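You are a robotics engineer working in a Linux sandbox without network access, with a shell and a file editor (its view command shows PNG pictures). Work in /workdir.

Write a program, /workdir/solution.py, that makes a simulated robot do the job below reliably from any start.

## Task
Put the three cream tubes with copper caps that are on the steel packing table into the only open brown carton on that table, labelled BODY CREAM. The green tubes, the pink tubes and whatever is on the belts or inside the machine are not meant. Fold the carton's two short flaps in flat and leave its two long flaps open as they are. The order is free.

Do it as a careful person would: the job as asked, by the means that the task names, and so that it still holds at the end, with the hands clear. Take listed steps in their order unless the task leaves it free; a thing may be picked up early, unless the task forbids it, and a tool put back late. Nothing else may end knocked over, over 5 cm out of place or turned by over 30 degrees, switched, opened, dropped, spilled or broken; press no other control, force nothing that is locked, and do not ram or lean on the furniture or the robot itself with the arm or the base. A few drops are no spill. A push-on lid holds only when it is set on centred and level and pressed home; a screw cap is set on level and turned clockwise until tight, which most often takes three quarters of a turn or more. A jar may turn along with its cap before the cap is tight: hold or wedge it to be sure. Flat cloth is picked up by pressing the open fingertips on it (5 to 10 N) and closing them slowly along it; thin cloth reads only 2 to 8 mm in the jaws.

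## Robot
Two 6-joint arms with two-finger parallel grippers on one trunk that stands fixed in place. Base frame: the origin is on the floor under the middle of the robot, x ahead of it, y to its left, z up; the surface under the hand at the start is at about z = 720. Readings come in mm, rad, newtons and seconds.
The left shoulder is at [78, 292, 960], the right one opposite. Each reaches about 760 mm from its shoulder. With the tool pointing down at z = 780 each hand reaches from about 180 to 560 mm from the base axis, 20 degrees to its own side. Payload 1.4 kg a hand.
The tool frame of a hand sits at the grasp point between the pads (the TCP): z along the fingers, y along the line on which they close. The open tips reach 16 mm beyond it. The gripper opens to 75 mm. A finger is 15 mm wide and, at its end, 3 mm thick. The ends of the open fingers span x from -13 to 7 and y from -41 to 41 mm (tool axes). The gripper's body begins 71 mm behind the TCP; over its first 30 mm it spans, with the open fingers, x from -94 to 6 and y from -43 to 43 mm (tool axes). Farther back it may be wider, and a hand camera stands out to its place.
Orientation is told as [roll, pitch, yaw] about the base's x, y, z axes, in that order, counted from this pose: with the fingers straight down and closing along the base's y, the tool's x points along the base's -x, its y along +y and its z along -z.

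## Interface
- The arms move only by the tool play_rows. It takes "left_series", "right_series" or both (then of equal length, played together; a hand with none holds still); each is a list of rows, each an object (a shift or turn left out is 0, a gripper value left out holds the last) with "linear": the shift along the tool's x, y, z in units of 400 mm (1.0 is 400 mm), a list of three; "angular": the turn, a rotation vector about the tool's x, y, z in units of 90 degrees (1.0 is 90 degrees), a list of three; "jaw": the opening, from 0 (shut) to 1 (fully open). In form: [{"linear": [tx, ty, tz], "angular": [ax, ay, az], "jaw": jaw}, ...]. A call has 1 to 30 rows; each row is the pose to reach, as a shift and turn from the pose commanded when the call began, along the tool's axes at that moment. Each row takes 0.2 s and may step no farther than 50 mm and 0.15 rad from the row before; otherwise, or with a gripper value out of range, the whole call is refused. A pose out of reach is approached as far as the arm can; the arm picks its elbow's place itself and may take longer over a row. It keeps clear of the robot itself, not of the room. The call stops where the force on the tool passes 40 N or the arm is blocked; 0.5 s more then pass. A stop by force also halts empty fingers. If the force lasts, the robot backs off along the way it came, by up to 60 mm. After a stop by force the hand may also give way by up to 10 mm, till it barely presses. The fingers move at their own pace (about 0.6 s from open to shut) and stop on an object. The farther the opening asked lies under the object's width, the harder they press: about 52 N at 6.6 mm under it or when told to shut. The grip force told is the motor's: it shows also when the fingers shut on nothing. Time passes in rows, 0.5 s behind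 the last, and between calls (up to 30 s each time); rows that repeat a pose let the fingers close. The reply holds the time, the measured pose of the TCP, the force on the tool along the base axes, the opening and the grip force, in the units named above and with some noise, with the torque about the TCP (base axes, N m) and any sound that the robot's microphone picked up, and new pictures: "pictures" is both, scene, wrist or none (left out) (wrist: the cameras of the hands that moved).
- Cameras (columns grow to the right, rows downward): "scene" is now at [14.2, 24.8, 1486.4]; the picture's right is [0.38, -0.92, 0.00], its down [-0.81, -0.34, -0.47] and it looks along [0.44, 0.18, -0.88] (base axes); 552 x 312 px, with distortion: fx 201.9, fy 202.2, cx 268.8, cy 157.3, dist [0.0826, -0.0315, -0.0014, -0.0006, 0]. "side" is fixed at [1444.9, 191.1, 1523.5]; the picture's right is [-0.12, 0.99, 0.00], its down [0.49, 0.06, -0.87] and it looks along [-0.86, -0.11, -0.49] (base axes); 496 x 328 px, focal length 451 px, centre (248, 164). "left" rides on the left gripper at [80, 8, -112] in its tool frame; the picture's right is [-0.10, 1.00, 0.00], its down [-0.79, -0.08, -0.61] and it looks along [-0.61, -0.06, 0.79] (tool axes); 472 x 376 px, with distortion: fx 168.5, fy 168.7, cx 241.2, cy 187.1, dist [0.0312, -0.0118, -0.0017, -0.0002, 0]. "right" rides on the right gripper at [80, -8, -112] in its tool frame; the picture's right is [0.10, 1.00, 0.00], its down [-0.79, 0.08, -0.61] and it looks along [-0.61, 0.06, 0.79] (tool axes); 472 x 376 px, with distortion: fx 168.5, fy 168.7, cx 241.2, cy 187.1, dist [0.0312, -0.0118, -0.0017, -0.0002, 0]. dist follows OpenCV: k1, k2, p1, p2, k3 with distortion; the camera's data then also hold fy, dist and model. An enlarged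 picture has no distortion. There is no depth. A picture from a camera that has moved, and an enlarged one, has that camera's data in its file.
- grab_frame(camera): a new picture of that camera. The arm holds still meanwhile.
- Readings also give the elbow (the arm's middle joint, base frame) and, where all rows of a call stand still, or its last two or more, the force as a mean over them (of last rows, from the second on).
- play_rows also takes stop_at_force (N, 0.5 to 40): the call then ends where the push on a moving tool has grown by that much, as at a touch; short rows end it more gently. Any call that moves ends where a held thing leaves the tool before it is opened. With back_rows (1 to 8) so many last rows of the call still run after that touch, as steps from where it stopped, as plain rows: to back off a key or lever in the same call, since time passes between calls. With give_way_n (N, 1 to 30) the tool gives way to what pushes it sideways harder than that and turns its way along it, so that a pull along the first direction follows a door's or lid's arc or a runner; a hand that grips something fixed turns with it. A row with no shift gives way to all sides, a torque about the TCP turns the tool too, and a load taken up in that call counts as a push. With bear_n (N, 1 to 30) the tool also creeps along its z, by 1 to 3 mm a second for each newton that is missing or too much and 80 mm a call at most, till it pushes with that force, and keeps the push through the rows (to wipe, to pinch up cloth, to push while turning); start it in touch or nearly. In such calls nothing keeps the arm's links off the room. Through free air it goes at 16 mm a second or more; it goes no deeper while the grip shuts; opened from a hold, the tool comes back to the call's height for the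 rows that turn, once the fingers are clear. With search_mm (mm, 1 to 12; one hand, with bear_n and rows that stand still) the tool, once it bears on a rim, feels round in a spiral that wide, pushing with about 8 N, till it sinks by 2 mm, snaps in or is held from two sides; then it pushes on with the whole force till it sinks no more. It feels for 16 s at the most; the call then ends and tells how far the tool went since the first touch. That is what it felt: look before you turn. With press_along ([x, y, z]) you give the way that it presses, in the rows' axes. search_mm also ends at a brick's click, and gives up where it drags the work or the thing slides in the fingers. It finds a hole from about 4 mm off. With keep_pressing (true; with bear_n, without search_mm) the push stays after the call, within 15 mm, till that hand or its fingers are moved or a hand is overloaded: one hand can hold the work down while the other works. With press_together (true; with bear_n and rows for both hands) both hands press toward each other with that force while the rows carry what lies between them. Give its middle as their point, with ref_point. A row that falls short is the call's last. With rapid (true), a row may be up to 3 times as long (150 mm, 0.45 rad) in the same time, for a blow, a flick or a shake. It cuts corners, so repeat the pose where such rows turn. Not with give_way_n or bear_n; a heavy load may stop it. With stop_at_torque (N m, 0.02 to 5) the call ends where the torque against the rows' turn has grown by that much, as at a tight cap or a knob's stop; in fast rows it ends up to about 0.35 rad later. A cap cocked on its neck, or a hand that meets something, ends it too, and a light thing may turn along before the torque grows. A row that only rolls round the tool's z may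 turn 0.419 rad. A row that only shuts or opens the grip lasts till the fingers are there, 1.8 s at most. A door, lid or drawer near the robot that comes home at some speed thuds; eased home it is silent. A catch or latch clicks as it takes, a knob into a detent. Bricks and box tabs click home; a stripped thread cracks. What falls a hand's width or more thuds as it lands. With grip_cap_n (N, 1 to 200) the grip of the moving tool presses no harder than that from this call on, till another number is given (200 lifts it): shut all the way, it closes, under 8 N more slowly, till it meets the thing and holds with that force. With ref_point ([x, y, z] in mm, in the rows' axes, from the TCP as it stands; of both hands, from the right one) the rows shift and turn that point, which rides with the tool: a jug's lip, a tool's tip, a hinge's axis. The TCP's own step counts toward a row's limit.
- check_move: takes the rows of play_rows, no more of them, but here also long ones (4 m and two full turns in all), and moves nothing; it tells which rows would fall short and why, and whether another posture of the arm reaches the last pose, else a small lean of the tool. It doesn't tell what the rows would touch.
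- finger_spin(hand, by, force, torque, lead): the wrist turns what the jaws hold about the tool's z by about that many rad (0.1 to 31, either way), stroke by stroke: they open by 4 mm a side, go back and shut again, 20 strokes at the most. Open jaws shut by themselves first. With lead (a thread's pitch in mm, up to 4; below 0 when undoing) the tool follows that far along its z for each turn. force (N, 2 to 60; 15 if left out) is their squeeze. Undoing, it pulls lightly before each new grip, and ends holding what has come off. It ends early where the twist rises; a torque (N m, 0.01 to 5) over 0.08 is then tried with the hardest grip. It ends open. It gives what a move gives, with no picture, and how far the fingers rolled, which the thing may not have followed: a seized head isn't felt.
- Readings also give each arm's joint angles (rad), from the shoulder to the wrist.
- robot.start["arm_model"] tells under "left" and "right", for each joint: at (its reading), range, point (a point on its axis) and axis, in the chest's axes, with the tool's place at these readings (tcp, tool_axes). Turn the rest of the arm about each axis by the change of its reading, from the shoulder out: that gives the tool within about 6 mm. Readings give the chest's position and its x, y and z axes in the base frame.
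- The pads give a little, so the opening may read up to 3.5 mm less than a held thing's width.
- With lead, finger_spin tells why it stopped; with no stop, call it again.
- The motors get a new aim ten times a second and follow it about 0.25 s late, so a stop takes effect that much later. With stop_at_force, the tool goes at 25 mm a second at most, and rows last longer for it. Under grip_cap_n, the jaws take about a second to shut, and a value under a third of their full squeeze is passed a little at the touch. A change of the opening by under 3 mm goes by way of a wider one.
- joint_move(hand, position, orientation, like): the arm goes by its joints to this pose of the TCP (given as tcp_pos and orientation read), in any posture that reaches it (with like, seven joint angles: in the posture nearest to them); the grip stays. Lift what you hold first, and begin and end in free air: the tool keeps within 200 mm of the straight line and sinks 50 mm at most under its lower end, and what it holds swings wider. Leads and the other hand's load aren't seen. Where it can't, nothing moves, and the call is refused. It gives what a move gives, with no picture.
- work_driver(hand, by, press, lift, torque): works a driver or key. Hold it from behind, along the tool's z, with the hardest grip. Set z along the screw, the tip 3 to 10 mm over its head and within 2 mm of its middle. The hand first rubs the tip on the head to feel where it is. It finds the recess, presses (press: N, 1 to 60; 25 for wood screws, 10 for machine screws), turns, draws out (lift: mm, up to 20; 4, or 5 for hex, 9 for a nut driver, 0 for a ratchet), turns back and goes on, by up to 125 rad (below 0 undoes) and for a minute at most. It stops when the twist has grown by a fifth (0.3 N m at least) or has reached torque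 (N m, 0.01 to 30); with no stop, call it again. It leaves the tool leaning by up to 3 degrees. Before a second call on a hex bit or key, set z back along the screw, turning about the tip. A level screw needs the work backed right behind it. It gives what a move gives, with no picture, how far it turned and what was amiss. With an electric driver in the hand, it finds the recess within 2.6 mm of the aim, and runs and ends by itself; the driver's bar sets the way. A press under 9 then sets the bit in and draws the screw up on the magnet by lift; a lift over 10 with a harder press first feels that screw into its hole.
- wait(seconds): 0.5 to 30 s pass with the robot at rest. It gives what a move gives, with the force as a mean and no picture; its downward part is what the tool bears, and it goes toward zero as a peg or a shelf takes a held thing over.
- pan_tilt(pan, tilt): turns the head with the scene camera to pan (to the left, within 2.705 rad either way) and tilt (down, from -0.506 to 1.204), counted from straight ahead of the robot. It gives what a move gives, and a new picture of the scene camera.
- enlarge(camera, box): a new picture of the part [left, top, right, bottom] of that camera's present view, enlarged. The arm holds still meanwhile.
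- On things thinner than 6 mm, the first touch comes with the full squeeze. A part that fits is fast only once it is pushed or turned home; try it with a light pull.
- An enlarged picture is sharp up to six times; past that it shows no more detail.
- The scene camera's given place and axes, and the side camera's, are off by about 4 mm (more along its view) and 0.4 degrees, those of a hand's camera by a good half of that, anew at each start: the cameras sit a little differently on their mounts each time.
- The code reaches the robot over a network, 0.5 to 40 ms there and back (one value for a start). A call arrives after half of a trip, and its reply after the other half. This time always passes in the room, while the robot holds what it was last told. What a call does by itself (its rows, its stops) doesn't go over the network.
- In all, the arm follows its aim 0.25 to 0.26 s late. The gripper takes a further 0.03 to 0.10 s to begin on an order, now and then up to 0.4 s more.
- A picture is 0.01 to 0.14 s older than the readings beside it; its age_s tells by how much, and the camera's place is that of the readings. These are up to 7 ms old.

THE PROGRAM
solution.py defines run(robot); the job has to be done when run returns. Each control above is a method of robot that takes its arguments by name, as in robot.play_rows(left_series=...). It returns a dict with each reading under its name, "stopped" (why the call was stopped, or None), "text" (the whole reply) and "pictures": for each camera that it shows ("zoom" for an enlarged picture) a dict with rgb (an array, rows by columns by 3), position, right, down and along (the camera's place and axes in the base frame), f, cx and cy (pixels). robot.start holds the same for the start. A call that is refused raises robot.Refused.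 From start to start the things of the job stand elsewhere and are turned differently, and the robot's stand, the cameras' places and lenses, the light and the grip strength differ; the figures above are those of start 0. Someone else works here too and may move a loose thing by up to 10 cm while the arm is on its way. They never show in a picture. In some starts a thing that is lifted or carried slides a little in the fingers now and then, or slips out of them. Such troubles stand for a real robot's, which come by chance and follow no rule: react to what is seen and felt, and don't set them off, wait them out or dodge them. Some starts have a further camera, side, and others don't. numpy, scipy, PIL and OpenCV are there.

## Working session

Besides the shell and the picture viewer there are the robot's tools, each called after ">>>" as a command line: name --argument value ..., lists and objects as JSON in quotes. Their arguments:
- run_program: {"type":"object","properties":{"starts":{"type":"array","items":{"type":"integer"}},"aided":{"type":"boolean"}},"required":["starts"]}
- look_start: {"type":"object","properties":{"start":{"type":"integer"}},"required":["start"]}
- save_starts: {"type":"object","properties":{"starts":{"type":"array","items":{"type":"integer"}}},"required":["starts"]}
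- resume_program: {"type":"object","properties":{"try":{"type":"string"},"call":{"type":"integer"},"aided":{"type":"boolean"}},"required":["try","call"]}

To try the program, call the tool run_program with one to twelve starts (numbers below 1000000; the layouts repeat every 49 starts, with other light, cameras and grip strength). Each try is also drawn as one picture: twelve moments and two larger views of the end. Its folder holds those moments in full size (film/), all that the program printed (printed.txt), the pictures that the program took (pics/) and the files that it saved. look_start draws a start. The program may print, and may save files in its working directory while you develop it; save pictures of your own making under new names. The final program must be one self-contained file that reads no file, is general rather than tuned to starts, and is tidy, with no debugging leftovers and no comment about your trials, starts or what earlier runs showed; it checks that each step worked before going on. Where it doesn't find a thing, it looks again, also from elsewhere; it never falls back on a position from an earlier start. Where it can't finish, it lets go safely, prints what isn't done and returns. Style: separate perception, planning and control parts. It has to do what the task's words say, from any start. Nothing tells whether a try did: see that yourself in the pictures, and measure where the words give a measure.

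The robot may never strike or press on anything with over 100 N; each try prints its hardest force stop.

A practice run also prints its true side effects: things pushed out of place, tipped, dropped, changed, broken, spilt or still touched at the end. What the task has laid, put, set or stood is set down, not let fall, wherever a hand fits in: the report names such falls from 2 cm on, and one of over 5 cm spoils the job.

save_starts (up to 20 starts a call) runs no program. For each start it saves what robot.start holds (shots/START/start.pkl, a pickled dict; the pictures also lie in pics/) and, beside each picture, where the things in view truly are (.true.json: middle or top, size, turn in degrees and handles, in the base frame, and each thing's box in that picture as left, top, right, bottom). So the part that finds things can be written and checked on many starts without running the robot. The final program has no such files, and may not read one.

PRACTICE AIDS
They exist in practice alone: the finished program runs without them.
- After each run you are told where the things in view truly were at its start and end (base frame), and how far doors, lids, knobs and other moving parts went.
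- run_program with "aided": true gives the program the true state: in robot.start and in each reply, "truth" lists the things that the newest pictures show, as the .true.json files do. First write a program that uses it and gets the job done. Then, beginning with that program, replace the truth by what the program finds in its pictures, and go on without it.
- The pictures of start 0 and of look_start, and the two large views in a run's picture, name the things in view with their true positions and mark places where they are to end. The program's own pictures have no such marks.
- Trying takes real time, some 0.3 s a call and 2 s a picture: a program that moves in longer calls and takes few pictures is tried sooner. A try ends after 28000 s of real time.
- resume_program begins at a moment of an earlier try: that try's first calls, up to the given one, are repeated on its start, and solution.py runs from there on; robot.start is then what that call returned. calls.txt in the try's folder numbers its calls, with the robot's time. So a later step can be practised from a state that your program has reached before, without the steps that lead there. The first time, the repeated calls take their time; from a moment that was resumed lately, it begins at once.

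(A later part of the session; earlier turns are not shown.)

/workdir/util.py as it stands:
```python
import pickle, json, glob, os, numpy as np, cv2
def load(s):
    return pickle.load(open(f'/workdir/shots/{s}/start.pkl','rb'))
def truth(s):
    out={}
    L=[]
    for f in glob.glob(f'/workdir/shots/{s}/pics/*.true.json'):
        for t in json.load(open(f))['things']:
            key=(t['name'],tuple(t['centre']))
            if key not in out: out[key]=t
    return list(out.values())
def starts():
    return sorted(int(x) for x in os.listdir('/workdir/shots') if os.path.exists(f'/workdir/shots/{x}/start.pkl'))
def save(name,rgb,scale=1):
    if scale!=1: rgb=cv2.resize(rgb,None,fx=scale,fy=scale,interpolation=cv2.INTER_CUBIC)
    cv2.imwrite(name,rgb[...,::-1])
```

View /workdir/v/s0.png

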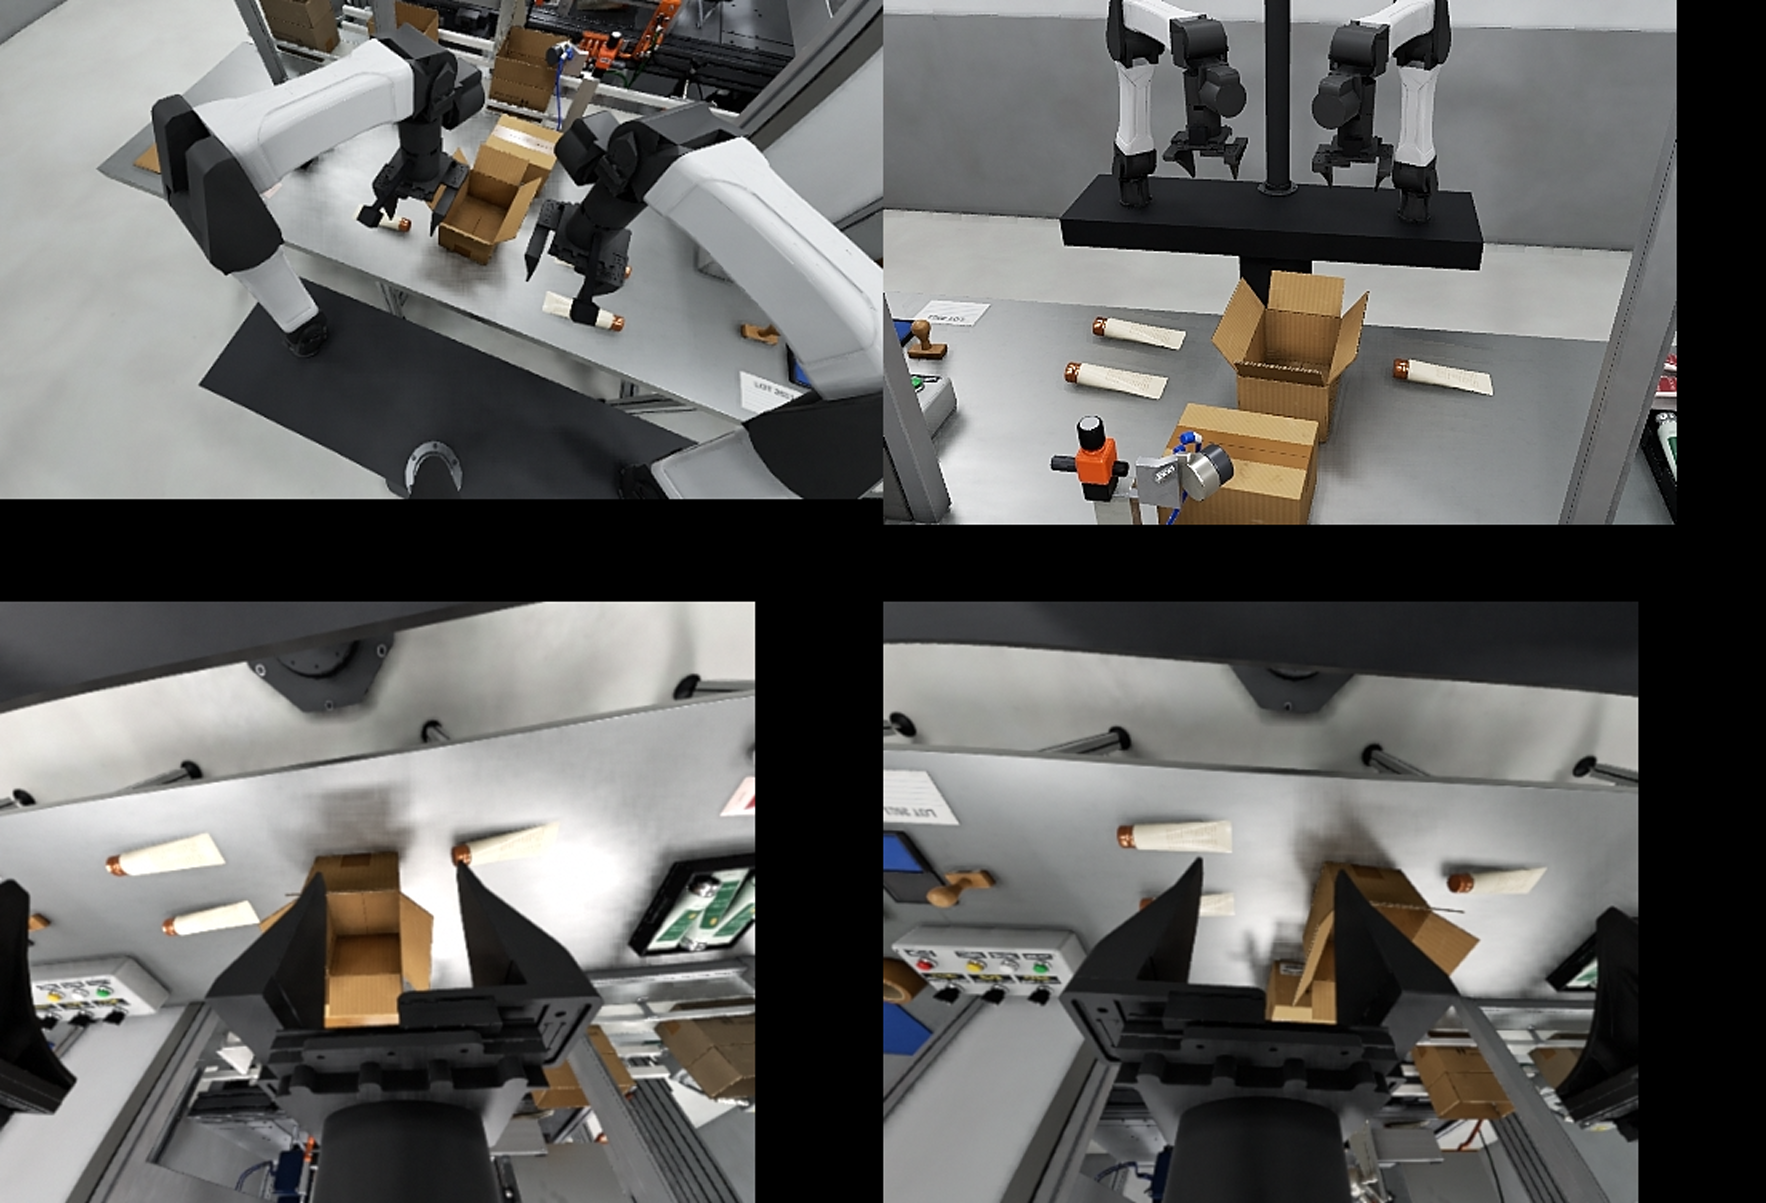

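View /workdir/v/s24.png

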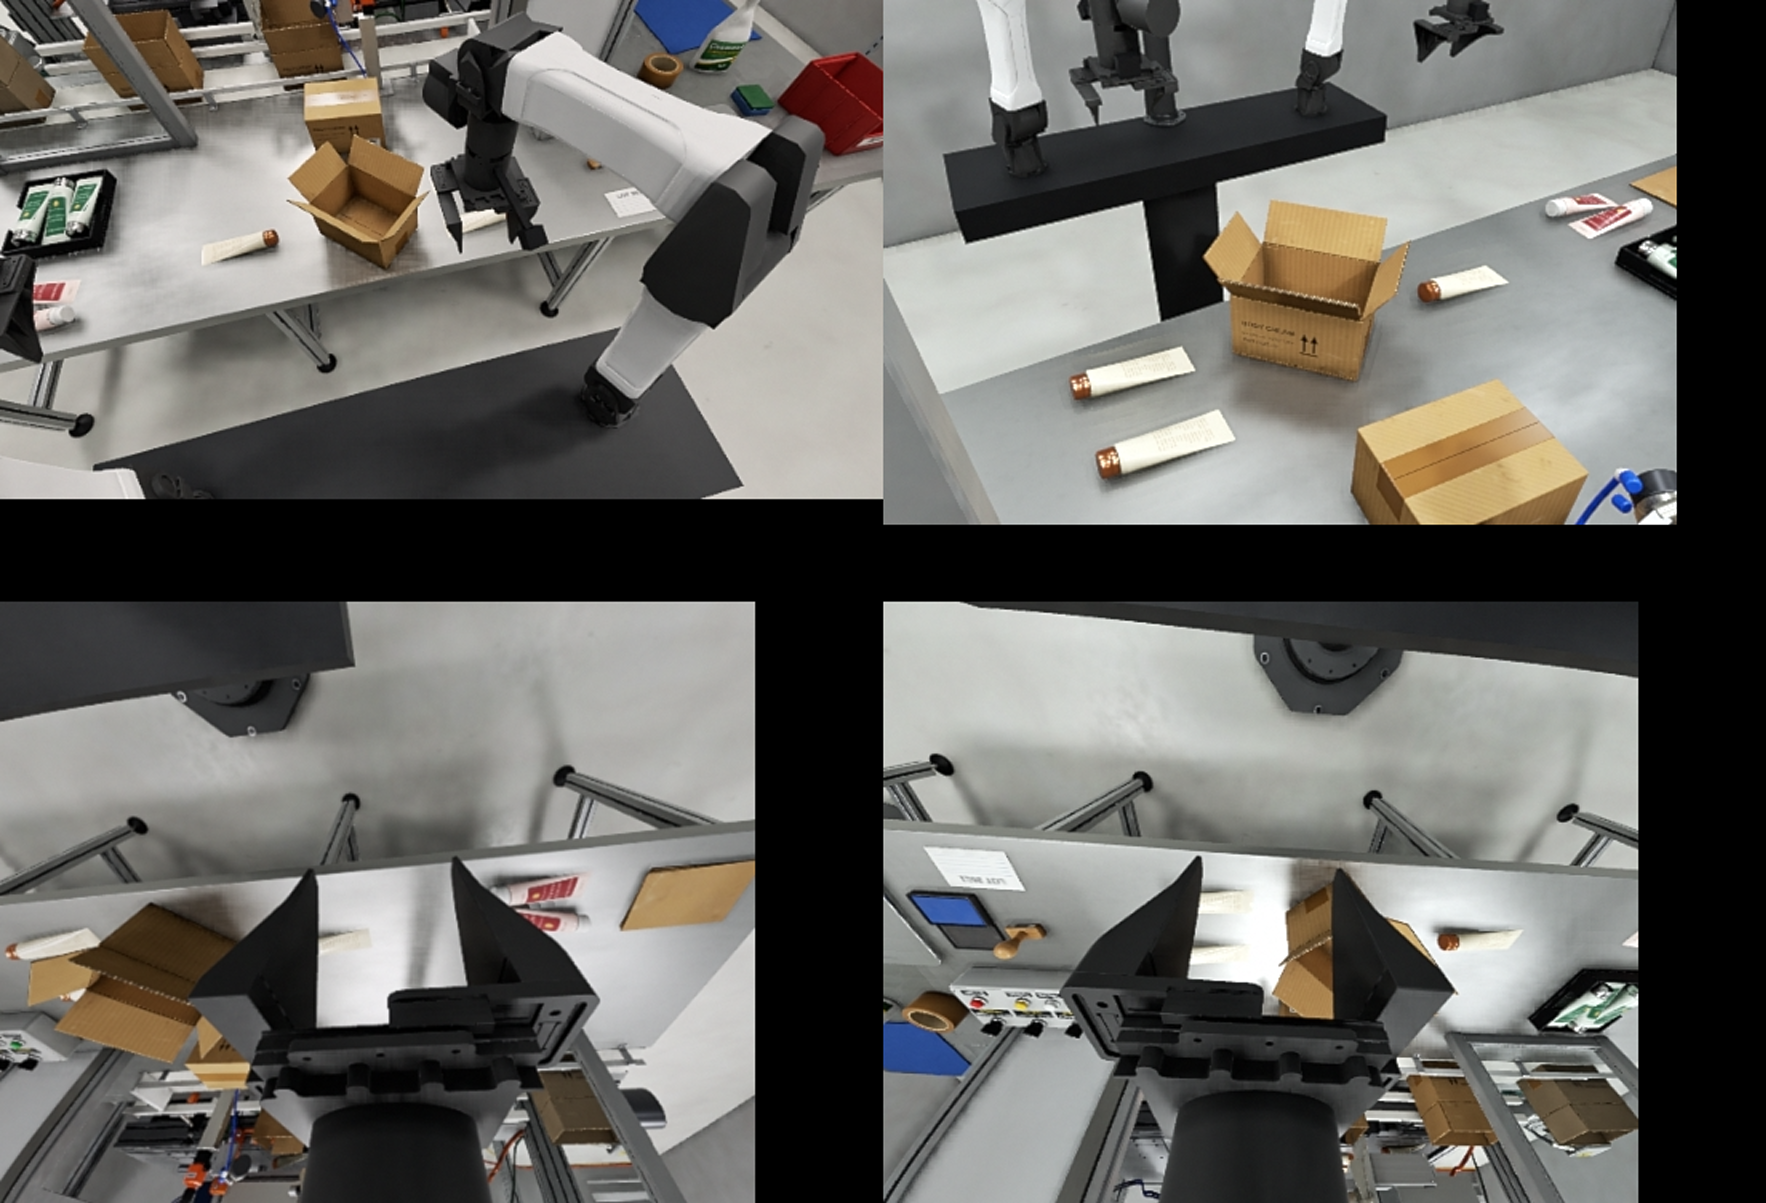

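```bash
cd /workdir; cat > solution.py <<'EOF'
import numpy as np, os, sys, pickle, time
from scipy.spatial.transform import Rotation as Rot
R0=np.diag([-1.,1,-1])
def Rof(rpy): return Rot.from_euler('xyz',rpy).as_matrix()@R0
def rpy_of(R): return Rot.from_matrix(R@R0).as_euler('xyz')
LOG=[]
def run(robot):
    print(os.getcwd(), os.listdir('.'), os.path.exists('/workdir/util.py'), os.cpu_count())
    print([m for m in dir(robot) if not m.startswith('_')])
    s=robot.start
    print(s.keys()); print(s.get('truth'))
    def rec(tag,r):
        LOG.append((tag,r)); print('==',tag); print(r['text']); return r
    rec('start',s)
    r=rec('jm',robot.joint_move(hand='left',position=[200,520,1020],orientation=[0,0,0.9]))
    r=rec('jm',robot.joint_move(hand='right',position=[200,-520,1020],orientation=[0,0,-0.9]))
    r=rec('pt',robot.pan_tilt(pan=0.1,tilt=1.0))
    r=rec('en',robot.enlarge(camera='scene',box=[200,90,330,200]))
    print({k:(v if k!='rgb' else v.shape) for k,v in r['pictures']['zoom'].items()})
    r=rec('en',robot.enlarge(camera='scene',box=[130,70,420,230]))
    print({k:(v if k!='rgb' else v.shape) for k,v in r['pictures']['zoom'].items()})
    r=rec('en',robot.enlarge(camera='scene',box=[0,0,552,312]))
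    print({k:(v if k!='rgb' else v.shape) for k,v in r['pictures']['zoom'].items()})
    r=rec('chk',robot.check_move(right_series=[{'linear':[-1.5,0,0]}]))
    r=rec('jm',robot.joint_move(hand='right',position=[370,-235,860],orientation=[0,0,1.57]))
    r=rec('g',robot.grab_frame(camera='right'))
    r=rec('en',robot.enlarge(camera='right',box=[140,80,340,280]))
    print({k:(v if k!='rgb' else v.shape) for k,v in r['pictures']['zoom'].items()})
    r=rec('rows',robot.play_rows(right_series=[{'linear':[0,0,0.05*i]} for i in (1,2,3)],pictures='both'))
    r=rec('wait',robot.wait(seconds=1))
    r=rec('rows',robot.play_rows(right_series=[{'linear':[0,0,-0.05*i]} for i in (1,2,3)]))
    r=rec('rows',robot.play_rows(right_series=[{'linear':[0.0125,0,0]}]))
    r=rec('rows',robot.play_rows(right_series=[{'linear':[0.0125,0,0]}]))
    r=rec('rows',robot.play_rows(right_series=[{'linear':[-0.0125,0,0]}]))
    r=rec('rows',robot.play_rows(right_series=[{'linear':[-0.0125,0,0]}]))
    r=rec('rows',robot.play_rows(right_series=[{'linear':[0,0,-0.1*i]} for i in (1,2,3)]))
    r=rec('jm',robot.joint_move(hand='right',position=[470,99,960],orientation=[0,0,-0.087]))
    r=rec('g',robot.grab_frame(camera='right'))
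    r=rec('en',robot.enlarge(camera='right',box=[100,40,380,280]))
    r=rec('g',robot.grab_frame(camera='side'))
    r=rec('en',robot.enlarge(camera='side',box=[170,40,350,260]))
    pickle.dump(LOG,open('log.pkl','wb'))
EOF
```

```text
(no output)
```

>>> run_program --starts '[0]' --aided true

```text
start 0: the program crashed; ended at 14 s after 19 calls; force stops 0; side effects: none; picture: runs/004_start0/film.png
truly, at the start (base frame, mm): body cream tube middle [430.0, 354.0, 730.0], turned 0.0 degrees; cardboard carton middle [506.0, 96.0, 777.0], turned 175.0 degrees; body cream tube middle [370.0, -207.0, 730.0], turned 0.0 degrees; body cream tube middle [510.0, -206.0, 730.0], turned 0.0 degrees; left carton flap middle [618.0, 87.0, 859.0], turned to -35.0 degrees (shut 90.0, open 0.0); right carton flap middle [394.0, 105.0, 859.0], turned to -35.0 degrees (shut 90.0, open 0.0); front carton flap middle [513.0, 184.0, 862.0], turned to -35.0 degrees (shut 90.0, open 0.0); back carton flap middle [499.0, 7.0, 862.0], turned to -35.0 degrees (shut 90.0, open 0.0); tube cap middle [430.0, 275.0, 740.0], turned 0.0 degrees; tube cap middle [370.0, -286.0, 740.0], turned 0.0 degrees; tube cap middle [510.0, -285.0, 740.0], turned 0.0 degrees
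truly, at the end (base frame, mm): body cream tube middle [430.0, 354.0, 730.0], turned 0.0 degrees; cardboard carton middle [506.0, 96.0, 777.0], turned 175.0 degrees; body cream tube middle [370.0, -207.0, 730.0], turned 0.0 degrees; body cream tube middle [510.0, -206.0, 730.0], turned 0.0 degrees; left carton flap middle [618.0, 87.0, 859.0], turned to -35.0 degrees (shut 90.0, open 0.0); right carton flap middle [394.0, 105.0, 859.0], turned to -35.0 degrees (shut 90.0, open 0.0); tube cap middle [370.0, -286.0, 740.0], turned 0.0 degrees; tube cap middle [510.0, -285.0, 740.0], turned 0.0 degrees; back carton flap middle [499.0, 7.0, 862.0], turned to -35.0 degrees (shut 90.0, open 0.0); tube cap middle [338.0, 677.0, 740.0], turned 178.0 degrees; foot balm tube middle [340.0, 756.0, 730.0], turned 178.0 degrees; carton belt button middle [630.0, -495.0, 791.0], slid to -0.0 (shut 0.0, open 4.0); rubber stamp middle [470.0, -580.0, 759.0], turned -85.0 degrees; foot balm tube middle [410.0, 754.0, 730.0], turned -6.0 degrees; tube cap middle [430.0, 275.0, 740.0], turned 0.0 degrees
truly, parts that move: left carton flap turns from 90 (shut) to 0 (open) degrees: -35 at the start, -35 to -35 on the way, -35 at the end; right carton flap turns from 90 (shut) to 0 (open) degrees: -35 at the start, -35 to -35 on the way, -35 at the end; front carton flap turns from 90 (shut) to 0 (open) degrees: -35 at the start, -35 to -35 on the way, -35 at the end; back carton flap turns from 90 (shut) to 0 (open) degrees: -35 at the start, -35 to -35 on the way, -35 at the end; carton belt button slides from 0 (shut) to 4 (open) mm: -0 at the start, -0 to -0 on the way, -0 at the end; tray belt button slides from 0 (shut) to 4 (open) mm: -0 at the start, -0 to -0 on the way, -0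 at the end
he tool's z of: [3.491, -0.698]
chest position: [0.2, 0.1, 959.9]
chest axes: [[1.0, 0.0, 0.0], [0.0, 1.0, 0.0], [0.0, 0.0, 1.0]]
head pan, tilt: [0.098, 1.0]
== rows
clock: 13.1
left_tcp_pos: [199.9, 520.2, 1020.3]
left_orientation: [0.005, -0.007, 0.902]
left_wrist_force: [-0.6, -1.5, -1.2]
left_wrist_torque: [0.03, 0.04, 0.06]
left_opening: 74.8
left_grip_force: 0.0
left_joint angles: [-0.988, 0.129, 0.0, 1.527, 1.48, 1.576, -0.086]
left_elbow: [88.2, 345.0, 1222.5]
right_tcp_pos: [368.1, -236.6, 857.5]
right_orientation: [0.008, -0.002, 1.569]
right_wrist_force: [-1.0, -1.1, -0.3]
right_wrist_torque: [0.01, -0.01, 0.03]
right_opening: 74.8
right_grip_force: 0.2
right_joint angles: [0.333, 0.318, 0.0, 1.957, 0.874, 1.566, -1.236]
right_elbow: [153.7, -267.3, 1212.0]
right joints allow a turn about the tool's z of: [3.491, -0.698]
chest position: [0.2, 0.1, 959.9]
chest axes: [[1.0, 0.0, 0.0], [0.0, 1.0, 0.0], [0.0, 0.0, 1.0]]
head pan, tilt: [0.098, 1.0]
== rows
clock: 14.3
left_tcp_pos: [199.9, 520.2, 1020.3]
left_orientation: [0.005, -0.007, 0.902]
left_wrist_force: [-0.4, -2.3, -0.9]
left_wrist_torque: [0.04, 0.04, 0.04]
left_opening: 74.8
left_grip_force: 0.0
left_joint angles: [-0.988, 0.129, 0.0, 1.527, 1.48, 1.576, -0.086]
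left_elbow: [88.2, 345.0, 1222.5]
right_tcp_pos: [368.7, -236.3, 973.7]
right_orientation: [0.019, 0.002, 1.569]
right_wrist_force: [-2.8, -2.3, -3.6]
right_wrist_torque: [0.01, -0.01, 0.05]
right_opening: 74.8
right_grip_force: 0.1
right_joint angles: [0.333, 0.227, 0.0, 1.595, 1.337, 1.566, -1.236]
right_elbow: [137.0, -273.0, 1214.0]
right joints allow a turn about the tool's z of: [3.491, -0.698]
chest position: [0.2, 0.1, 959.9]
chest axes: [[1.0, 0.0, 0.0], [0.0, 1.0, 0.0], [0.0, 0.0, 1.0]]
head pan, tilt: [0.098, 1.0]
Traceback (most recent call last):
  File "solution.py", line 37, in run
    r=rec('jm',robot.joint_move(hand='right',position=[470,99,960],orientation=[0,0,-0.087]))
               ~~~~~~~~~~~~~~~~^^^^^^^^^^^^^^^^^^^^^^^^^^^^^^^^^^^^^^^^^^^^^^^^^^^^^^^^^^^^^
Refused: it found no way there; nothing moved
```

```bash
cd /workdir; ls -R runs/004_start0 | head -60; cat runs/004_start0/calls.txt; head -c 5000 runs/004_start0/printed.txt; grep -n -A25 "== chk" runs/004_start0/printed.txt | head -40; grep -E "^==|right_tcp|right_ori|right_wrist_f|clock|'f'" runs/004_start0/printed.txt
```

```text
runs/004_start0:
calls.txt
film
film.png
pics
printed.txt
solution.py

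runs/004_start0/film:
00_0s.png
01_0s.png
02_5s.png
03_5s.png
04_5s.png
05_8s.png
06_8s.png
07_13s.png
08_13s.png
09_13s.png
10_14s.png
11_14s.png

runs/004_start0/pics:
000_left.json
000_left.png
000_right.json
000_right.png
000_scene.json
000_scene.png
000_side.json
000_side.png
003_scene.json
003_scene.png
004_zoom.json
004_zoom.png
005_zoom.json
005_zoom.png
006_zoom.json
006_zoom.png
009_right.json
009_right.png
010_zoom.json
010_zoom.png
011_right.json
011_right.png
011_scene.json
011_scene.png
1 1.7 s joint_move
2 3.5 s joint_move
3 4.8 s pan_tilt
4 4.8 s enlarge
5 4.8 s enlarge
6 4.8 s enlarge
7 4.8 s check_move
8 6.4 s joint_move
9 6.4 s grab_frame
10 6.5 s enlarge
11 7.6 s play_rows
12 9.1 s wait
13 10.2 s play_rows
14 11.0 s play_rows
15 11.7 s play_rows
16 12.4 s play_rows
17 13.1 s play_rows
18 14.3 s play_rows
/workdir/runs/004_start0 ['.link', 'solution.py', 'printed.txt', 'pics'] True 2
['Refused', 'start']
dict_keys(['stopped', 'text', 'clock', 'left_tcp_pos', 'left_orientation', 'left_wrist_force', 'left_wrist_torque', 'left_opening', 'left_grip_force', 'left_joint angles', 'left_elbow', 'right_tcp_pos', 'right_orientation', 'right_wrist_force', 'right_wrist_torque', 'right_opening', 'right_grip_force', 'right_joint angles', 'right_elbow', 'chest position', 'chest axes', 'head pan, tilt', 'truth', 'pictures', 'arm_model'])
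[{'name': 'body cream tube', 'centre': [430.0, 354.0, 730.0], 'size': [56.0, 37.0, 157.0], 'yaw': 0.0, 'tilt': 83, 'foot_top_z': [703.0, 758.0]}, {'name': 'cardboard carton', 'centre': [506.0, 96.0, 777.0], 'size': [190.0, 142.0, 113.0], 'yaw': 175.0, 'tilt': 0, 'foot_top_z': [720.0, 833.0]}, {'name': 'body cream tube', 'centre': [370.0, -207.0, 730.0], 'size': [56.0, 37.0, 157.0], 'yaw': 0.0, 'tilt': 83, 'foot_top_z': [703.0, 758.0]}, {'name': 'body cream tube', 'centre': [510.0, -206.0, 730.0], 'size': [56.0, 37.0, 157.0], 'yaw': 0.0, 'tilt': 83, 'foot_top_z': [703.0, 758.0]}, {'name': 'left carton flap', 'centre': [618.0, 87.0, 859.0], 'handles': [[631.0, 86.0, 877.0]], 'moves': 'turns', 'axis': [-0.08, -1.0, 0.0], 'pivot': [599.0, 89.0, 831.0], 'now': -35.0, 'shut_open': [90.0, 0.0]}, {'name': 'right carton flap', 'centre': [394.0, 105.0, 859.0], 'handles': [[381.0, 106.0, 877.0]], 'moves': 'turns', 'axis': [0.08, 1.0, 0.0], 'pivot': [413.0, 103.0, 831.0], 'now': -35.0, 'shut_open': [90.0, 0.0]}, {'name': 'front carton flap', 'centre': [513.0, 184.0, 862.0], 'handles': [[514.0, 197.0, 880.0]], 'moves': 'turns', 'axis': [1.0, -0.08, 0.0], 'pivot': [511.0, 165.0, 835.0], 'now': -35.0, 'shut_open': [90.0, 0.0]}, {'name': 'back carton flap', 'centre': [499.0, 7.0, 862.0], 'handles': [[498.0, -5.0, 880.0]], 'moves': 'turns', 'axis': [-1.0, 0.08, 0.0], 'pivot': [501.0, 27.0, 835.0], 'now': -35.0, 'shut_open': [90.0, 0.0]}, {'name': 'tube cap', 'centre': [430.0, 275.0, 740.0], 'size': [34.0, 34.0, 22.0], 'yaw': 0.0, 'tilt': 83, 'foot_top_z': [722.0, 758.0]}, {'name': 'tube cap', 'centre': [370.0, -286.0, 740.0], 'size': [34.0, 34.0, 22.0], 'yaw': 0.0, 'tilt': 83, 'foot_top_z': [722.0, 758.0]}, {'name': 'tube cap', 'centre': [510.0, -285.0, 740.0], 'size': [34.0, 34.0, 22.0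], 'yaw': 0.0, 'tilt': 83, 'foot_top_z': [722.0, 758.0]}]
== start
clock: 0.0
left_tcp_pos: [283.5, 174.5, 1024.7]
left_orientation: [-0.007, 0.002, -0.002]
left_wrist_force: [0.7, 0.4, -0.3]
left_wrist_torque: [0.0, 0.0, -0.05]
left_opening: 74.8
left_grip_force: 0.1
left_joint angles: [0.435, 0.099, 0.0, 1.543, 1.497, 1.564, 0.433]
left_elbow: [102.4, 281.5, 1221.6]
right_tcp_pos: [262.3, -76.7, 1024.6]
right_orientation: [-0.003, -0.004, 0.003]
right_wrist_force: [-0.8, -0.8, -0.3]
right_wrist_torque: [-0.01, -0.01, -0.02]
right_opening: 74.8
right_grip_force: 0.0
right_joint angles: [0.74, 0.25, 0.0, 1.365, 1.527, 1.576, 0.737]
right_elbow: [123.4, -243.1, 1216.4]
chest position: [0.2, 0.1, 959.9]
chest axes: [[1.0, -0.0002, 0.0], [0.0002, 1.0, 0.0], [0.0, 0.0, 1.0]]
head pan, tilt: [0.391, 1.079]
== jm
clock: 1.7
left_tcp_pos: [200.0, 520.2, 1020.4]
left_orientation: [0.005, -0.007, 0.902]
left_wrist_force: [1.8, -1.1, -0.4]
left_wrist_torque: [0.04, 0.03, 0.04]
left_opening: 74.8
left_grip_force: 0.0
left_joint angles: [-0.988, 0.127, 0.0, 1.527, 1.48, 1.574, -0.084]
left_elbow: [88.2, 345.0, 1222.5]
right_tcp_pos: [262.3, -76.6, 1024.7]
right_orientation: [-0.003, -0.005, 0.003]
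right_wrist_force: [0.1, 0.1, 0.1]
right_wrist_torque: [-0.01, 0.01, 0.01]
right_opening: 74.8
right_grip_force: 0.0
right_joint angles: [0.74, 0.25, 0.0, 1.365, 1.527, 1.576, 0.737]
right_elbow: [123.4, -243.1, 1216.4]
chest position: [0.2, 0.1, 959.9]
chest axes: [[1.0, 0.0002, 0.0], [-0.0002, 1.0, 0.0], [0.0, 0.0, 1.0]]
head pan, tilt: [0.391, 1.079]
== jm
clock: 3.5
left_tcp_pos: [200.0, 520.1, 1020.4]
left_orientation: [0.005, -0.007, 0.902]
left_wrist_force: [-0.8, -2.5, -0.9]
left_wrist_torque: [0.08, 0.01, 0.06]
left_opening: 74.8
left_grip_force: 0.1
left_joint angles: [-0.988, 0.127, 0.0, 1.527, 1.48, 1.576, -0.086]
left_elbow: [88.2, 345.0, 1222.5]
right_tcp_pos: [200.9, -522.9, 1018.9]
right_orientation: [-0.009, -0.004, -0.901]
right_wrist_force: [3.3, -3.2, 1.9]
right_wrist_torque: [-0.06, 0.0, -0.05]
right_opening: 74.8
right_grip_force: 0.1
right_joint angles: [-0.986, 0.141, 0.0, 1.518, 1.477, 1.58, -0.086]
right_elbow: [92.8, -349.3, 1221.6]
chest position: [0.2, 0.1, 959.9]
chest axes: [[1.0, -0.0001, 0.0], [0.0001, 1.0, 0.0], [0.0, 0.0, 1.0]]
head pan, tilt: [0.391, 1.079]
== pt
clock: 4.8
left_tcp_pos: [200.0, 520.1, 1020.4]
left_orientation: [0.005, -0.007, 0.902]
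left_wrist_force: [0.2, -2.2, -1.3]
left_wrist_torque: [0.04, 0.03, 0.03]
left_opening: 74.8
left_grip_force: 0.0
left_joint angles: [-0.988, 0.127, 0.0, 1.527, 1.48, 1.576, -0.086]
left_elbow: [88.2, 345.0, 1222.5]
right_tcp_pos: [200.8, -523.1, 1018.8]
right_or98:== chk
99-right hand would fall short: row 1 (row 1: joint 4 at its end (1 is at the shoulder); short by 547.0 mm and 0.0 rad; no clear posture reaches the last pose from here)
100-== jm
101-clock: 6.4
102-left_tcp_pos: [199.9, 520.3, 1020.4]
103-left_orientation: [0.005, -0.007, 0.902]
104-left_wrist_force: [0.3, -2.1, -1.6]
105-left_wrist_torque: [0.06, 0.01, 0.03]
106-left_opening: 74.8
107-left_grip_force: 0.1
108-left_joint angles: [-0.988, 0.127, 0.0, 1.527, 1.48, 1.576, -0.086]
109-left_elbow: [88.2, 345.0, 1222.5]
110-right_tcp_pos: [373.3, -233.8, 864.1]
111-right_orientation: [-0.012, -0.009, 1.565]
112-right_wrist_force: [0.3, -0.8, 2.2]
113-right_wrist_torque: [0.0, 0.04, -0.02]
114-right_opening: 74.8
115-right_grip_force: 0.1
116-right_joint angles: [0.335, 0.309, 0.0, 1.939, 0.88, 1.566, -1.23]
117-right_elbow: [156.4, -268.0, 1213.5]
118-chest position: [0.2, 0.2, 959.9]
119-chest axes: [[1.0, 0.0001, 0.0], [-0.0001, 1.0, 0.0], [0.0, 0.0, 1.0]]
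120-head pan, tilt: [0.098, 1.0]
121-== g
122-taken
123-== en
dict_keys(['stopped', 'text', 'clock', 'left_tcp_pos', 'left_orientation', 'left_wrist_force', 'left_wrist_torque', 'left_opening', 'left_grip_force', 'left_joint angles', 'left_elbow', 'right_tcp_pos', 'right_orientation', 'right_wrist_force', 'right_wrist_torque', 'right_opening', 'right_grip_force', 'right_joint angles', 'right_elbow', 'chest position', 'chest axes', 'head pan, tilt', 'truth', 'pictures', 'arm_model'])
== start
clock: 0.0
right_tcp_pos: [262.3, -76.7, 1024.6]
right_orientation: [-0.003, -0.004, 0.003]
right_wrist_force: [-0.8, -0.8, -0.3]
== jm
clock: 1.7
right_tcp_pos: [262.3, -76.6, 1024.7]
right_orientation: [-0.003, -0.005, 0.003]
right_wrist_force: [0.1, 0.1, 0.1]
== jm
clock: 3.5
right_tcp_pos: [200.9, -522.9, 1018.9]
right_orientation: [-0.009, -0.004, -0.901]
right_wrist_force: [3.3, -3.2, 1.9]
== pt
clock: 4.8
right_tcp_pos: [200.8, -523.1, 1018.8]
right_orientation: [-0.008, -0.003, -0.902]
right_wrist_force: [2.3, -2.0, 1.9]
== en
{'position': array([  24. ,    6.9, 1491.8]), 'right': array([ 0.098 , -0.9952,  0.    ]), 'down': array([-0.8373, -0.0824, -0.5404]), 'along': array([ 0.5378,  0.0529, -0.8414]), 'f': 582.7, 'cx': 286.4, 'cy': 191.8, 'age_s': 0.041, 'rgb': (315, 552, 3)}
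== en
{'position': array([  24. ,    6.9, 1491.8]), 'right': array([ 0.0979, -0.9952,  0.    ]), 'down': array([-0.8373, -0.0824, -0.5404]), 'along': array([ 0.5378,  0.0529, -0.8414]), 'f': 396.9, 'cx': 264.3, 'cy': 170.7, 'age_s': 0.038, 'rgb': (315, 552, 3)}
== en
{'position': array([  24. ,    6.9, 1491.8]), 'right': array([ 0.0979, -0.9952,  0.    ]), 'down': array([-0.8373, -0.0824, -0.5404]), 'along': array([ 0.5378,  0.0529, -0.8414]), 'f': 204.6, 'cx': 265.1, 'cy': 157.2, 'age_s': 0.035, 'rgb': (315, 552, 3)}
== chk
== jm
clock: 6.4
right_tcp_pos: [373.3, -233.8, 864.1]
right_orientation: [-0.012, -0.009, 1.565]
right_wrist_force: [0.3, -0.8, 2.2]
== g
== en
{'position': array([ 378.8, -315.4,  974.6]), 'right': array([-0.9957, -0.0918, -0.0128]), 'down': array([-0.08  ,  0.7816,  0.6186]), 'along': array([-0.0468,  0.617 , -0.7856]), 'f': 320.4, 'cx': 238.1, 'cy': 200.7, 'age_s': 0.04, 'rgb': (376, 472, 3)}
== rows
clock: 7.6
right_tcp_pos: [373.2, -233.4, 804.2]
right_orientation: [-0.009, -0.009, 1.566]
right_wrist_force: [0.7, 0.5, 2.5]
== wait
clock: 9.1
right_tcp_pos: [373.2, -233.7, 804.2]
right_orientation: [-0.007, -0.009, 1.566]
right_wrist_force: [0.0, 0.2, 1.5]
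== rows
clock: 10.2
right_tcp_pos: [366.6, -236.1, 854.4]
right_orientation: [0.017, 0.0, 1.566]
right_wrist_force: [0.8, 0.6, -1.9]
== rows
clock: 11.0
right_tcp_pos: [367.7, -239.1, 854.9]
right_orientation: [0.015, 0.0, 1.567]
right_wrist_force: [1.2, 0.8, -0.4]
== rows
clock: 11.7
right_tcp_pos: [369.6, -243.3, 856.8]
right_orientation: [0.009, -0.002, 1.567]
right_wrist_force: [0.5, 1.6, -1.9]
== rows
clock: 12.4
right_tcp_pos: [368.9, -240.7, 857.0]
right_orientation: [0.011, -0.002, 1.567]
right_wrist_force: [-1.0, -1.1, -1.9]
== rows
clock: 13.1
right_tcp_pos: [368.1, -236.6, 857.5]
right_orientation: [0.008, -0.002, 1.569]
right_wrist_force: [-1.0, -1.1, -0.3]
== rows
clock: 14.3
right_tcp_pos: [368.7, -236.3, 973.7]
right_orientation: [0.019, 0.002, 1.569]
right_wrist_force: [-2.8, -2.3, -3.6]
```

```bash
cd /workdir; python3 -c "
import cv2,numpy as np
d='runs/004_start0/pics/'
def pad(f):
    im=cv2.imread(d+f); p=np.zeros((376,552,3),np.uint8); p[:im.shape[0],:im.shape[1]]=im; return p
m=np.vstack([np.hstack([pad('003_scene.png'),pad('004_zoom.png'),pad('005_zoom.png')])[:316],np.hstack([pad('009_right.png'),pad('010_zoom.png'),pad('011_right.png')])])
cv2.imwrite('v/a.png',m)
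"
```

```text
(no output)
```

View /workdir/v/a.png

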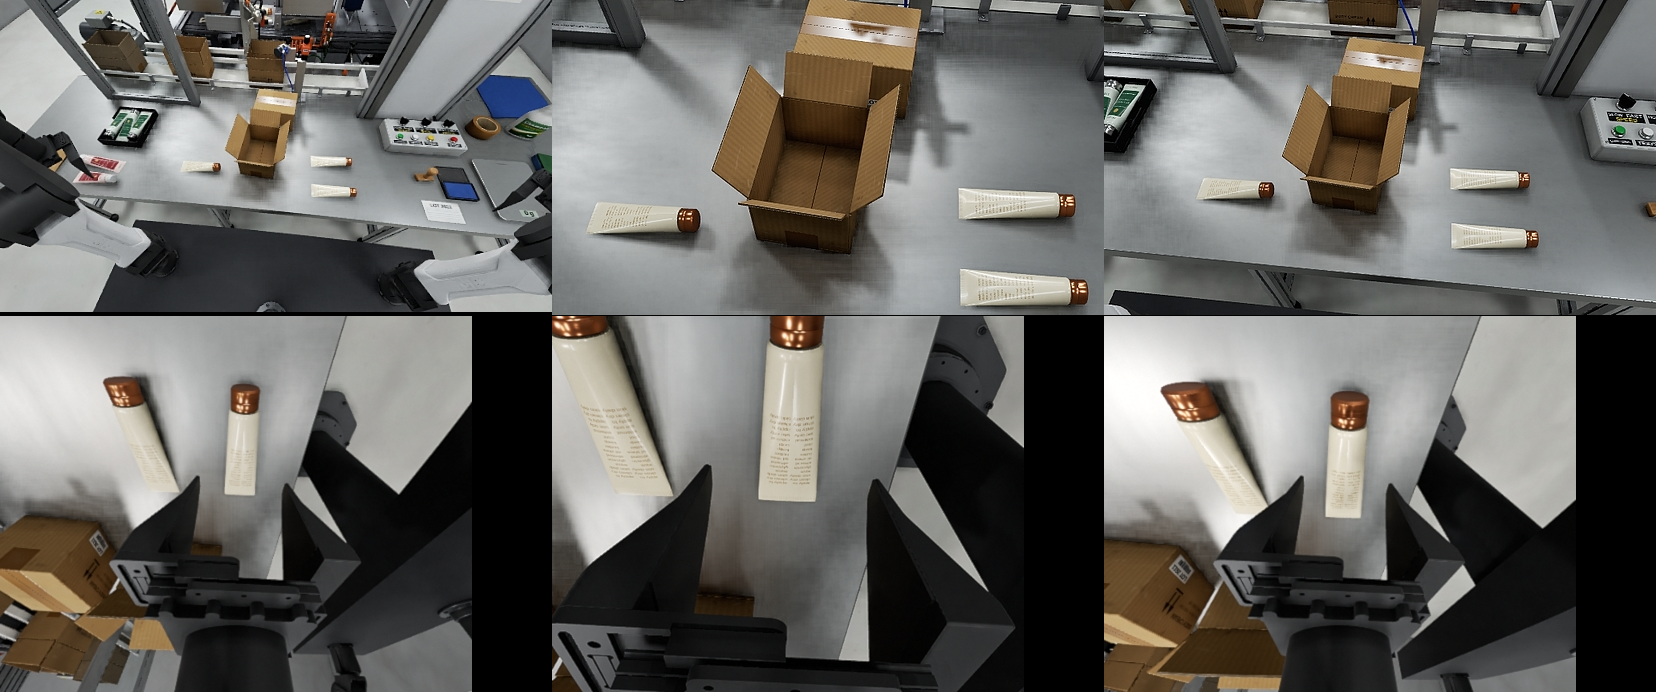

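```bash
cd /workdir; cat > lib0.py <<'EOF'
import numpy as np, pickle
from scipy.spatial.transform import Rotation as Rot
DOWN=np.diag([-1.,1,-1])
def unit(v): v=np.asarray(v,float); return v/np.linalg.norm(v)
def rot(v): return Rot.from_rotvec(v).as_matrix()
def rotvec(R): return Rot.from_matrix(R).as_rotvec()
def Rof(rpy): return Rot.from_euler('xyz',rpy).as_matrix()@DOWN
def rpy_of(R): return Rot.from_matrix(R@DOWN).as_euler('xyz')
def rz(a): return rot([0,0,a])
def signed(a,b,ax): return np.arctan2(np.dot(np.cross(a,b),ax),np.dot(a,b)-np.dot(a,ax)*np.dot(b,ax))
class Kin:
    def __init__(s,m,chest):
        keep=[0,1,3,4,5,6]
        s.at=np.array(m['at'])[keep]; s.range=np.array(m['range'])[keep]
        s.pt=np.array(m['point'])[keep]+chest; s.ax=np.array([unit(m['axis'][i]) for i in keep])
        s.tcp=np.array(m['tcp'])+chest; s.R=Rot.from_matrix(np.array(m['tool_axes']).T).as_matrix()
    def fk(s,q):
        R=np.eye(3); t=np.zeros(3); pts=[];axs=[]
        for i in range(6):
            p=R@s.pt[i]+t; a=R@s.ax[i]; pts.append(p); axs.append(a)
            D=rot(a*(q[i]-s.at[i])); R=D@R; t=D@(t-p)+p
        return R@s.tcp+t,R@s.R,np.array(pts),np.array(axs)
    def ik(s,p,R,q=None):
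        q=s.at.copy() if q is None else np.array(q,float)
        for it in range(60):
            pp,RR,pts,axs=s.fk(q)
            e=np.r_[p-pp,200*rotvec(R@RR.T)]
            if np.linalg.norm(e)<0.05: return q
            J=np.vstack([np.cross(axs,pp-pts).T,200*axs.T])
            dq=np.linalg.solve(J.T@J+25*np.eye(6),J.T@e); dq*=min(1,0.4/np.abs(dq).max())
            q=np.clip(q+dq,s.range[:,0],s.range[:,1])
        return None
class Arm:
    def __init__(s,robot,side,log):
        s.robot=robot; s.side=side; s.log=log; s.last=robot.start
        s.kin=Kin(robot.start['arm_model'][side],np.array(robot.start['chest position'])) if 'arm_model' in robot.start else None
        s.p,s.R=s.pose()
    def g(s,k): return s.last[s.side+'_'+k]
    def pose(s): return np.array(s.g('tcp_pos')),Rof(s.g('orientation'))
    def note(s,r,tag):
        s.last=r; s.log.append((tag,r)); p,R=s.pose()
        print(f"[{tag}] t={r['clock']} p={p} err={np.round(p-s.p,1)} rerr={np.round(np.degrees(rotvec(R@s.R.T)),1)} F={s.g('wrist_force')} open={s.g('opening')} grip={s.g('grip_force')} stop={r['stopped']}")
        extra=[l for l in r['text'].split('\n') if not any(l.startswith(x) for x in('left','right','chest','head','clock'))]
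        if extra: print('     ',extra)
        if r['stopped']: s.p,s.R=p,R
        return r
    def jump(s,p,R,tag='jump'):
        r=s.robot.joint_move(hand=s.side,position=[float(x) for x in p],orientation=[float(x) for x in rpy_of(R)])
        s.p,s.R=np.array(p,float),R
        return s.note(r,tag)
    def path(s,poses,jaw=None,step=30,tag='path',hold=0,**kw):
        seq=[]; p0,R0=s.p,s.R
        for p,R in poses:
            p=np.array(p,float); R=R0 if R is None else R; w=rotvec(R0.T@R)
            n=max(1,int(np.ceil(max(np.linalg.norm(p-p0)/step,np.linalg.norm(w)/0.12))))
            seq+=[(p0+(p-p0)*k/n,R0@rot(w*k/n)) for k in range(1,n+1)]; p0,R0=p,R
        seq+=[seq[-1]]*hold
        for i in range(0,len(seq),30):
            rows=[]
            for p,R in seq[i:i+30]:
                row={'linear':list(map(float,s.R.T@(p-s.p)/400)),'angular':list(map(float,rotvec(s.R.T@R)/(np.pi/2)))}
                if jaw is not None: row['jaw']=float(jaw)
                rows.append(row)
            r=s.robot.play_rows(**{s.side+'_series':rows},**kw)
            s.p,s.R=p,R; s.note(r,tag)
            if r['stopped']: break
        return r
    def to(s,p,R=None,**kw): return s.path([(p,R)],**kw)
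    def by(s,d,**kw): return s.to(s.p+np.array(d,float),**kw)
    def jaw(s,j,**kw): return s.path([(s.p,s.R)],jaw=j,tag='jaw',**kw)
def things(r,name): return [t for t in r['truth'] if name in t['name']]
def show(r):
    print('   TRUTH',[(t['name'][:5],t['now']) for t in things(r,'flap')],[(t['centre'],t['yaw'],t['tilt']) for t in things(r,'cardboard')],[(t['centre'],t['yaw'],t['tilt']) for t in things(r,'body cream')])
EOF
cat > solution.py <<'EOF'
import sys; sys.path.insert(0,'/workdir')
from lib0 import *
def run(robot):
    log=[]
    L=Arm(robot,'left',log); R=Arm(robot,'right',log)
    R.jump([200,-520,1020],Rof([0,0,-0.9]))
    def shot(cam,p,half):
        r=robot.grab_frame(camera=cam); c=r['pictures'][cam]
        d=np.array(p)-c['position']; u=c['cx']+c['f']*d@c['right']/(d@c['along']); v=c['cy']+c['f']*d@c['down']/(d@c['along'])
        r=robot.enlarge(camera=cam,box=[int(u-half*1.4),int(v-half),int(u+half*1.4),int(v+half)]); log.append(('zoom',r)); return r
    # gripper seen from the side camera
    for yaw,jaw in((0,1),(0,0.5),(0,0),(np.pi/2*0.9,0),(-np.pi/2,0),(-np.pi/2,1)):
        try:
            L.to([400,300,900],rot([0,0,0])@Rof([0,0,yaw]),jaw=jaw,hold=3)
            shot('side',[400,300,980],55)
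        except robot.Refused as e: print(e)
    pickle.dump(log,open('log.pkl','wb'))
EOF
```

```text
(no output)
```

>>> run_program --starts '[5]' --aided true

```text
start 5: the program ran to its end; ended at 20 s after 19 calls; force stops 0; side effects: none; picture: runs/005_start5/film.png
truly, at the start (base frame, mm): body cream tube middle [480.0, 354.0, 730.0], turned 0.0 degrees; cardboard carton middle [524.0, 27.0, 777.0], turned -84.0 degrees; body cream tube middle [420.0, -207.0, 730.0], turned 0.0 degrees; body cream tube middle [560.0, -206.0, 730.0], turned 0.0 degrees; left carton flap middle [512.0, 139.0, 859.0], turned to -35.0 degrees (shut 90.0, open 0.0); right carton flap middle [536.0, -85.0, 859.0], turned to -35.0 degrees (shut 90.0, open 0.0); front carton flap middle [436.0, 17.0, 862.0], turned to -35.0 degrees (shut 90.0, open 0.0); tube cap middle [420.0, -286.0, 740.0], turned 0.0 degrees; back carton flap middle [612.0, 37.0, 862.0], turned to -35.0 degrees (shut 90.0, open 0.0); tube cap middle [480.0, 275.0, 740.0], turned 0.0 degrees
truly, at the end (base frame, mm): body cream tube middle [480.0, 354.0, 730.0], turned 0.0 degrees; cardboard carton middle [524.0, 27.0, 777.0], turned -84.0 degrees; body cream tube middle [420.0, -207.0, 730.0], turned 0.0 degrees; body cream tube middle [560.0, -206.0, 730.0], turned 0.0 degrees; left carton flap middle [512.0, 139.0, 859.0], turned to -35.0 degrees (shut 90.0, open 0.0); right carton flap middle [536.0, -85.0, 859.0], turned to -35.0 degrees (shut 90.0, open 0.0); tube cap middle [480.0, 275.0, 740.0], turned 0.0 degrees; front carton flap middle [436.0, 17.0, 862.0], turned to -35.0 degrees (shut 90.0, open 0.0); back carton flap middle [612.0, 37.0, 862.0],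 turned to -35.0 degrees (shut 90.0, open 0.0); lot card middle [385.0, -610.0, 721.0], turned -90.0 degrees; tube cap middle [388.0, 677.0, 740.0], turned 178.0 degrees; tube cap middle [420.0, -286.0, 740.0], turned 0.0 degrees; rubber stamp middle [520.0, -580.0, 759.0], turned -85.0 degrees; tube cap middle [588.0, 679.0, 755.0], turned 90.0 degrees; ink pad middle [510.0, -695.0, 728.0], turned -90.0 degrees
truly, parts that move: left carton flap turns from 90 (shut) to 0 (open) degrees: -35 at the start, -35 to -35 on the way, -35 at the end; right carton flap turns from 90 (shut) to 0 (open) degrees: -35 at the start, -35 to -35 on the way, -35 at the end; front carton flap turns from 90 (shut) to 0 (open) degrees: -35 at the start, -35 to -35 on the way, -35 at the end; back carton flap turns from 90 (shut) to 0 (open) degrees: -35 at the start, -35 to -35 on the way, -35 at the end
[jump] t=1.9 p=[ 200.9 -522.5 1018.1] err=[ 0.9 -2.5 -1.9] rerr=[-0.3  0.4 -0.1] F=[4.3, -2.9, 2.3] open=75.1 grip=0.0 stop=None
[path] t=5.0 p=[397.6 299.6 902.7] err=[-2.4 -0.4  2.7] rerr=[ 0.2 -0.  -0. ] F=[-5.7, -0.4, -0.6] open=75.1 grip=0.0 stop=None
[path] t=6.6 p=[398.2 299.5 902.2] err=[-1.8 -0.5  2.2] rerr=[0.3 0.  0. ] F=[-3.7, 0.1, -0.1] open=38.0 grip=0.1 stop=None
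[path] t=8.1 p=[398.2 299.5 902.2] err=[-1.8 -0.5  2.2] rerr=[0.3 0.  0. ] F=[-4.0, -0.6, -0.5] open=0.0 grip=43.7 stop=None
[path] t=11.7 p=[400.  298.5 897.6] err=[ 0.  -1.5 -2.4] rerr=[ 0.1  0.6 -0.5] F=[3.6, 0.4, -1.0] open=0.0 grip=43.7 stop=None
[path] t=17.8 p=[399.1 301.1 897.9] err=[-0.9  1.1 -2.1] rerr=[0.1 0.4 0.6] F=[4.3, 0.0, 1.1] open=0.0 grip=43.7 stop=None
[path] t=19.6 p=[399.2 300.9 897.8] err=[-0.8  0.9 -2.2] rerr=[0.1 0.3 0.6] F=[3.7, 0.7, -0.5] open=75.0 grip=0.1 stop=None
```

```bash
cd /workdir; cat > t1.py <<'EOF'
from lib0 import *
import cv2
log=pickle.load(open('runs/005_start5/log.pkl','rb'))
ims=[]
last=None
for tag,r in log:
    if tag!='zoom': last=r; continue
    c=r['pictures']['zoom']; im=c['rgb'].copy()
    im=(255*(im/255.)**0.6).astype(np.uint8)
    p=np.array(last['left_tcp_pos']); R=Rof(last['left_orientation'])
    def pr(P):
        d=p+R@np.array(P,float)-c['position']; return (int(c['cx']+c['f']*d@c['right']/(d@c['along'])),int(c['cy']+c['f']*d@c['down']/(d@c['along'])))
    for x in(-94,6):
        for y in(-43,43):
            for z in(-71,-101): cv2.circle(im,pr([x,y,z]),2,(255,0,0),-1)
    for x in(-13,7):
        for y in(-41,41): cv2.circle(im,pr([x,y,16]),2,(0,255,0),-1)
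    cv2.circle(im,pr([80,8,-112]),3,(0,255,255),-1);cv2.circle(im,pr([0,0,0]),2,(255,255,0),-1)
    ims.append(im); print(c['f'],im.shape)
m=np.vstack([np.hstack(ims[:3]),np.hstack(ims[3:])])
cv2.imwrite('v/a.png',m[...,::-1])
EOF
python3 t1.py
```

```text
1343.6 (328, 496, 3)
1343.6 (328, 496, 3)
1343.6 (328, 496, 3)
1343.6 (328, 496, 3)
1343.6 (328, 496, 3)
1343.6 (328, 496, 3)
```

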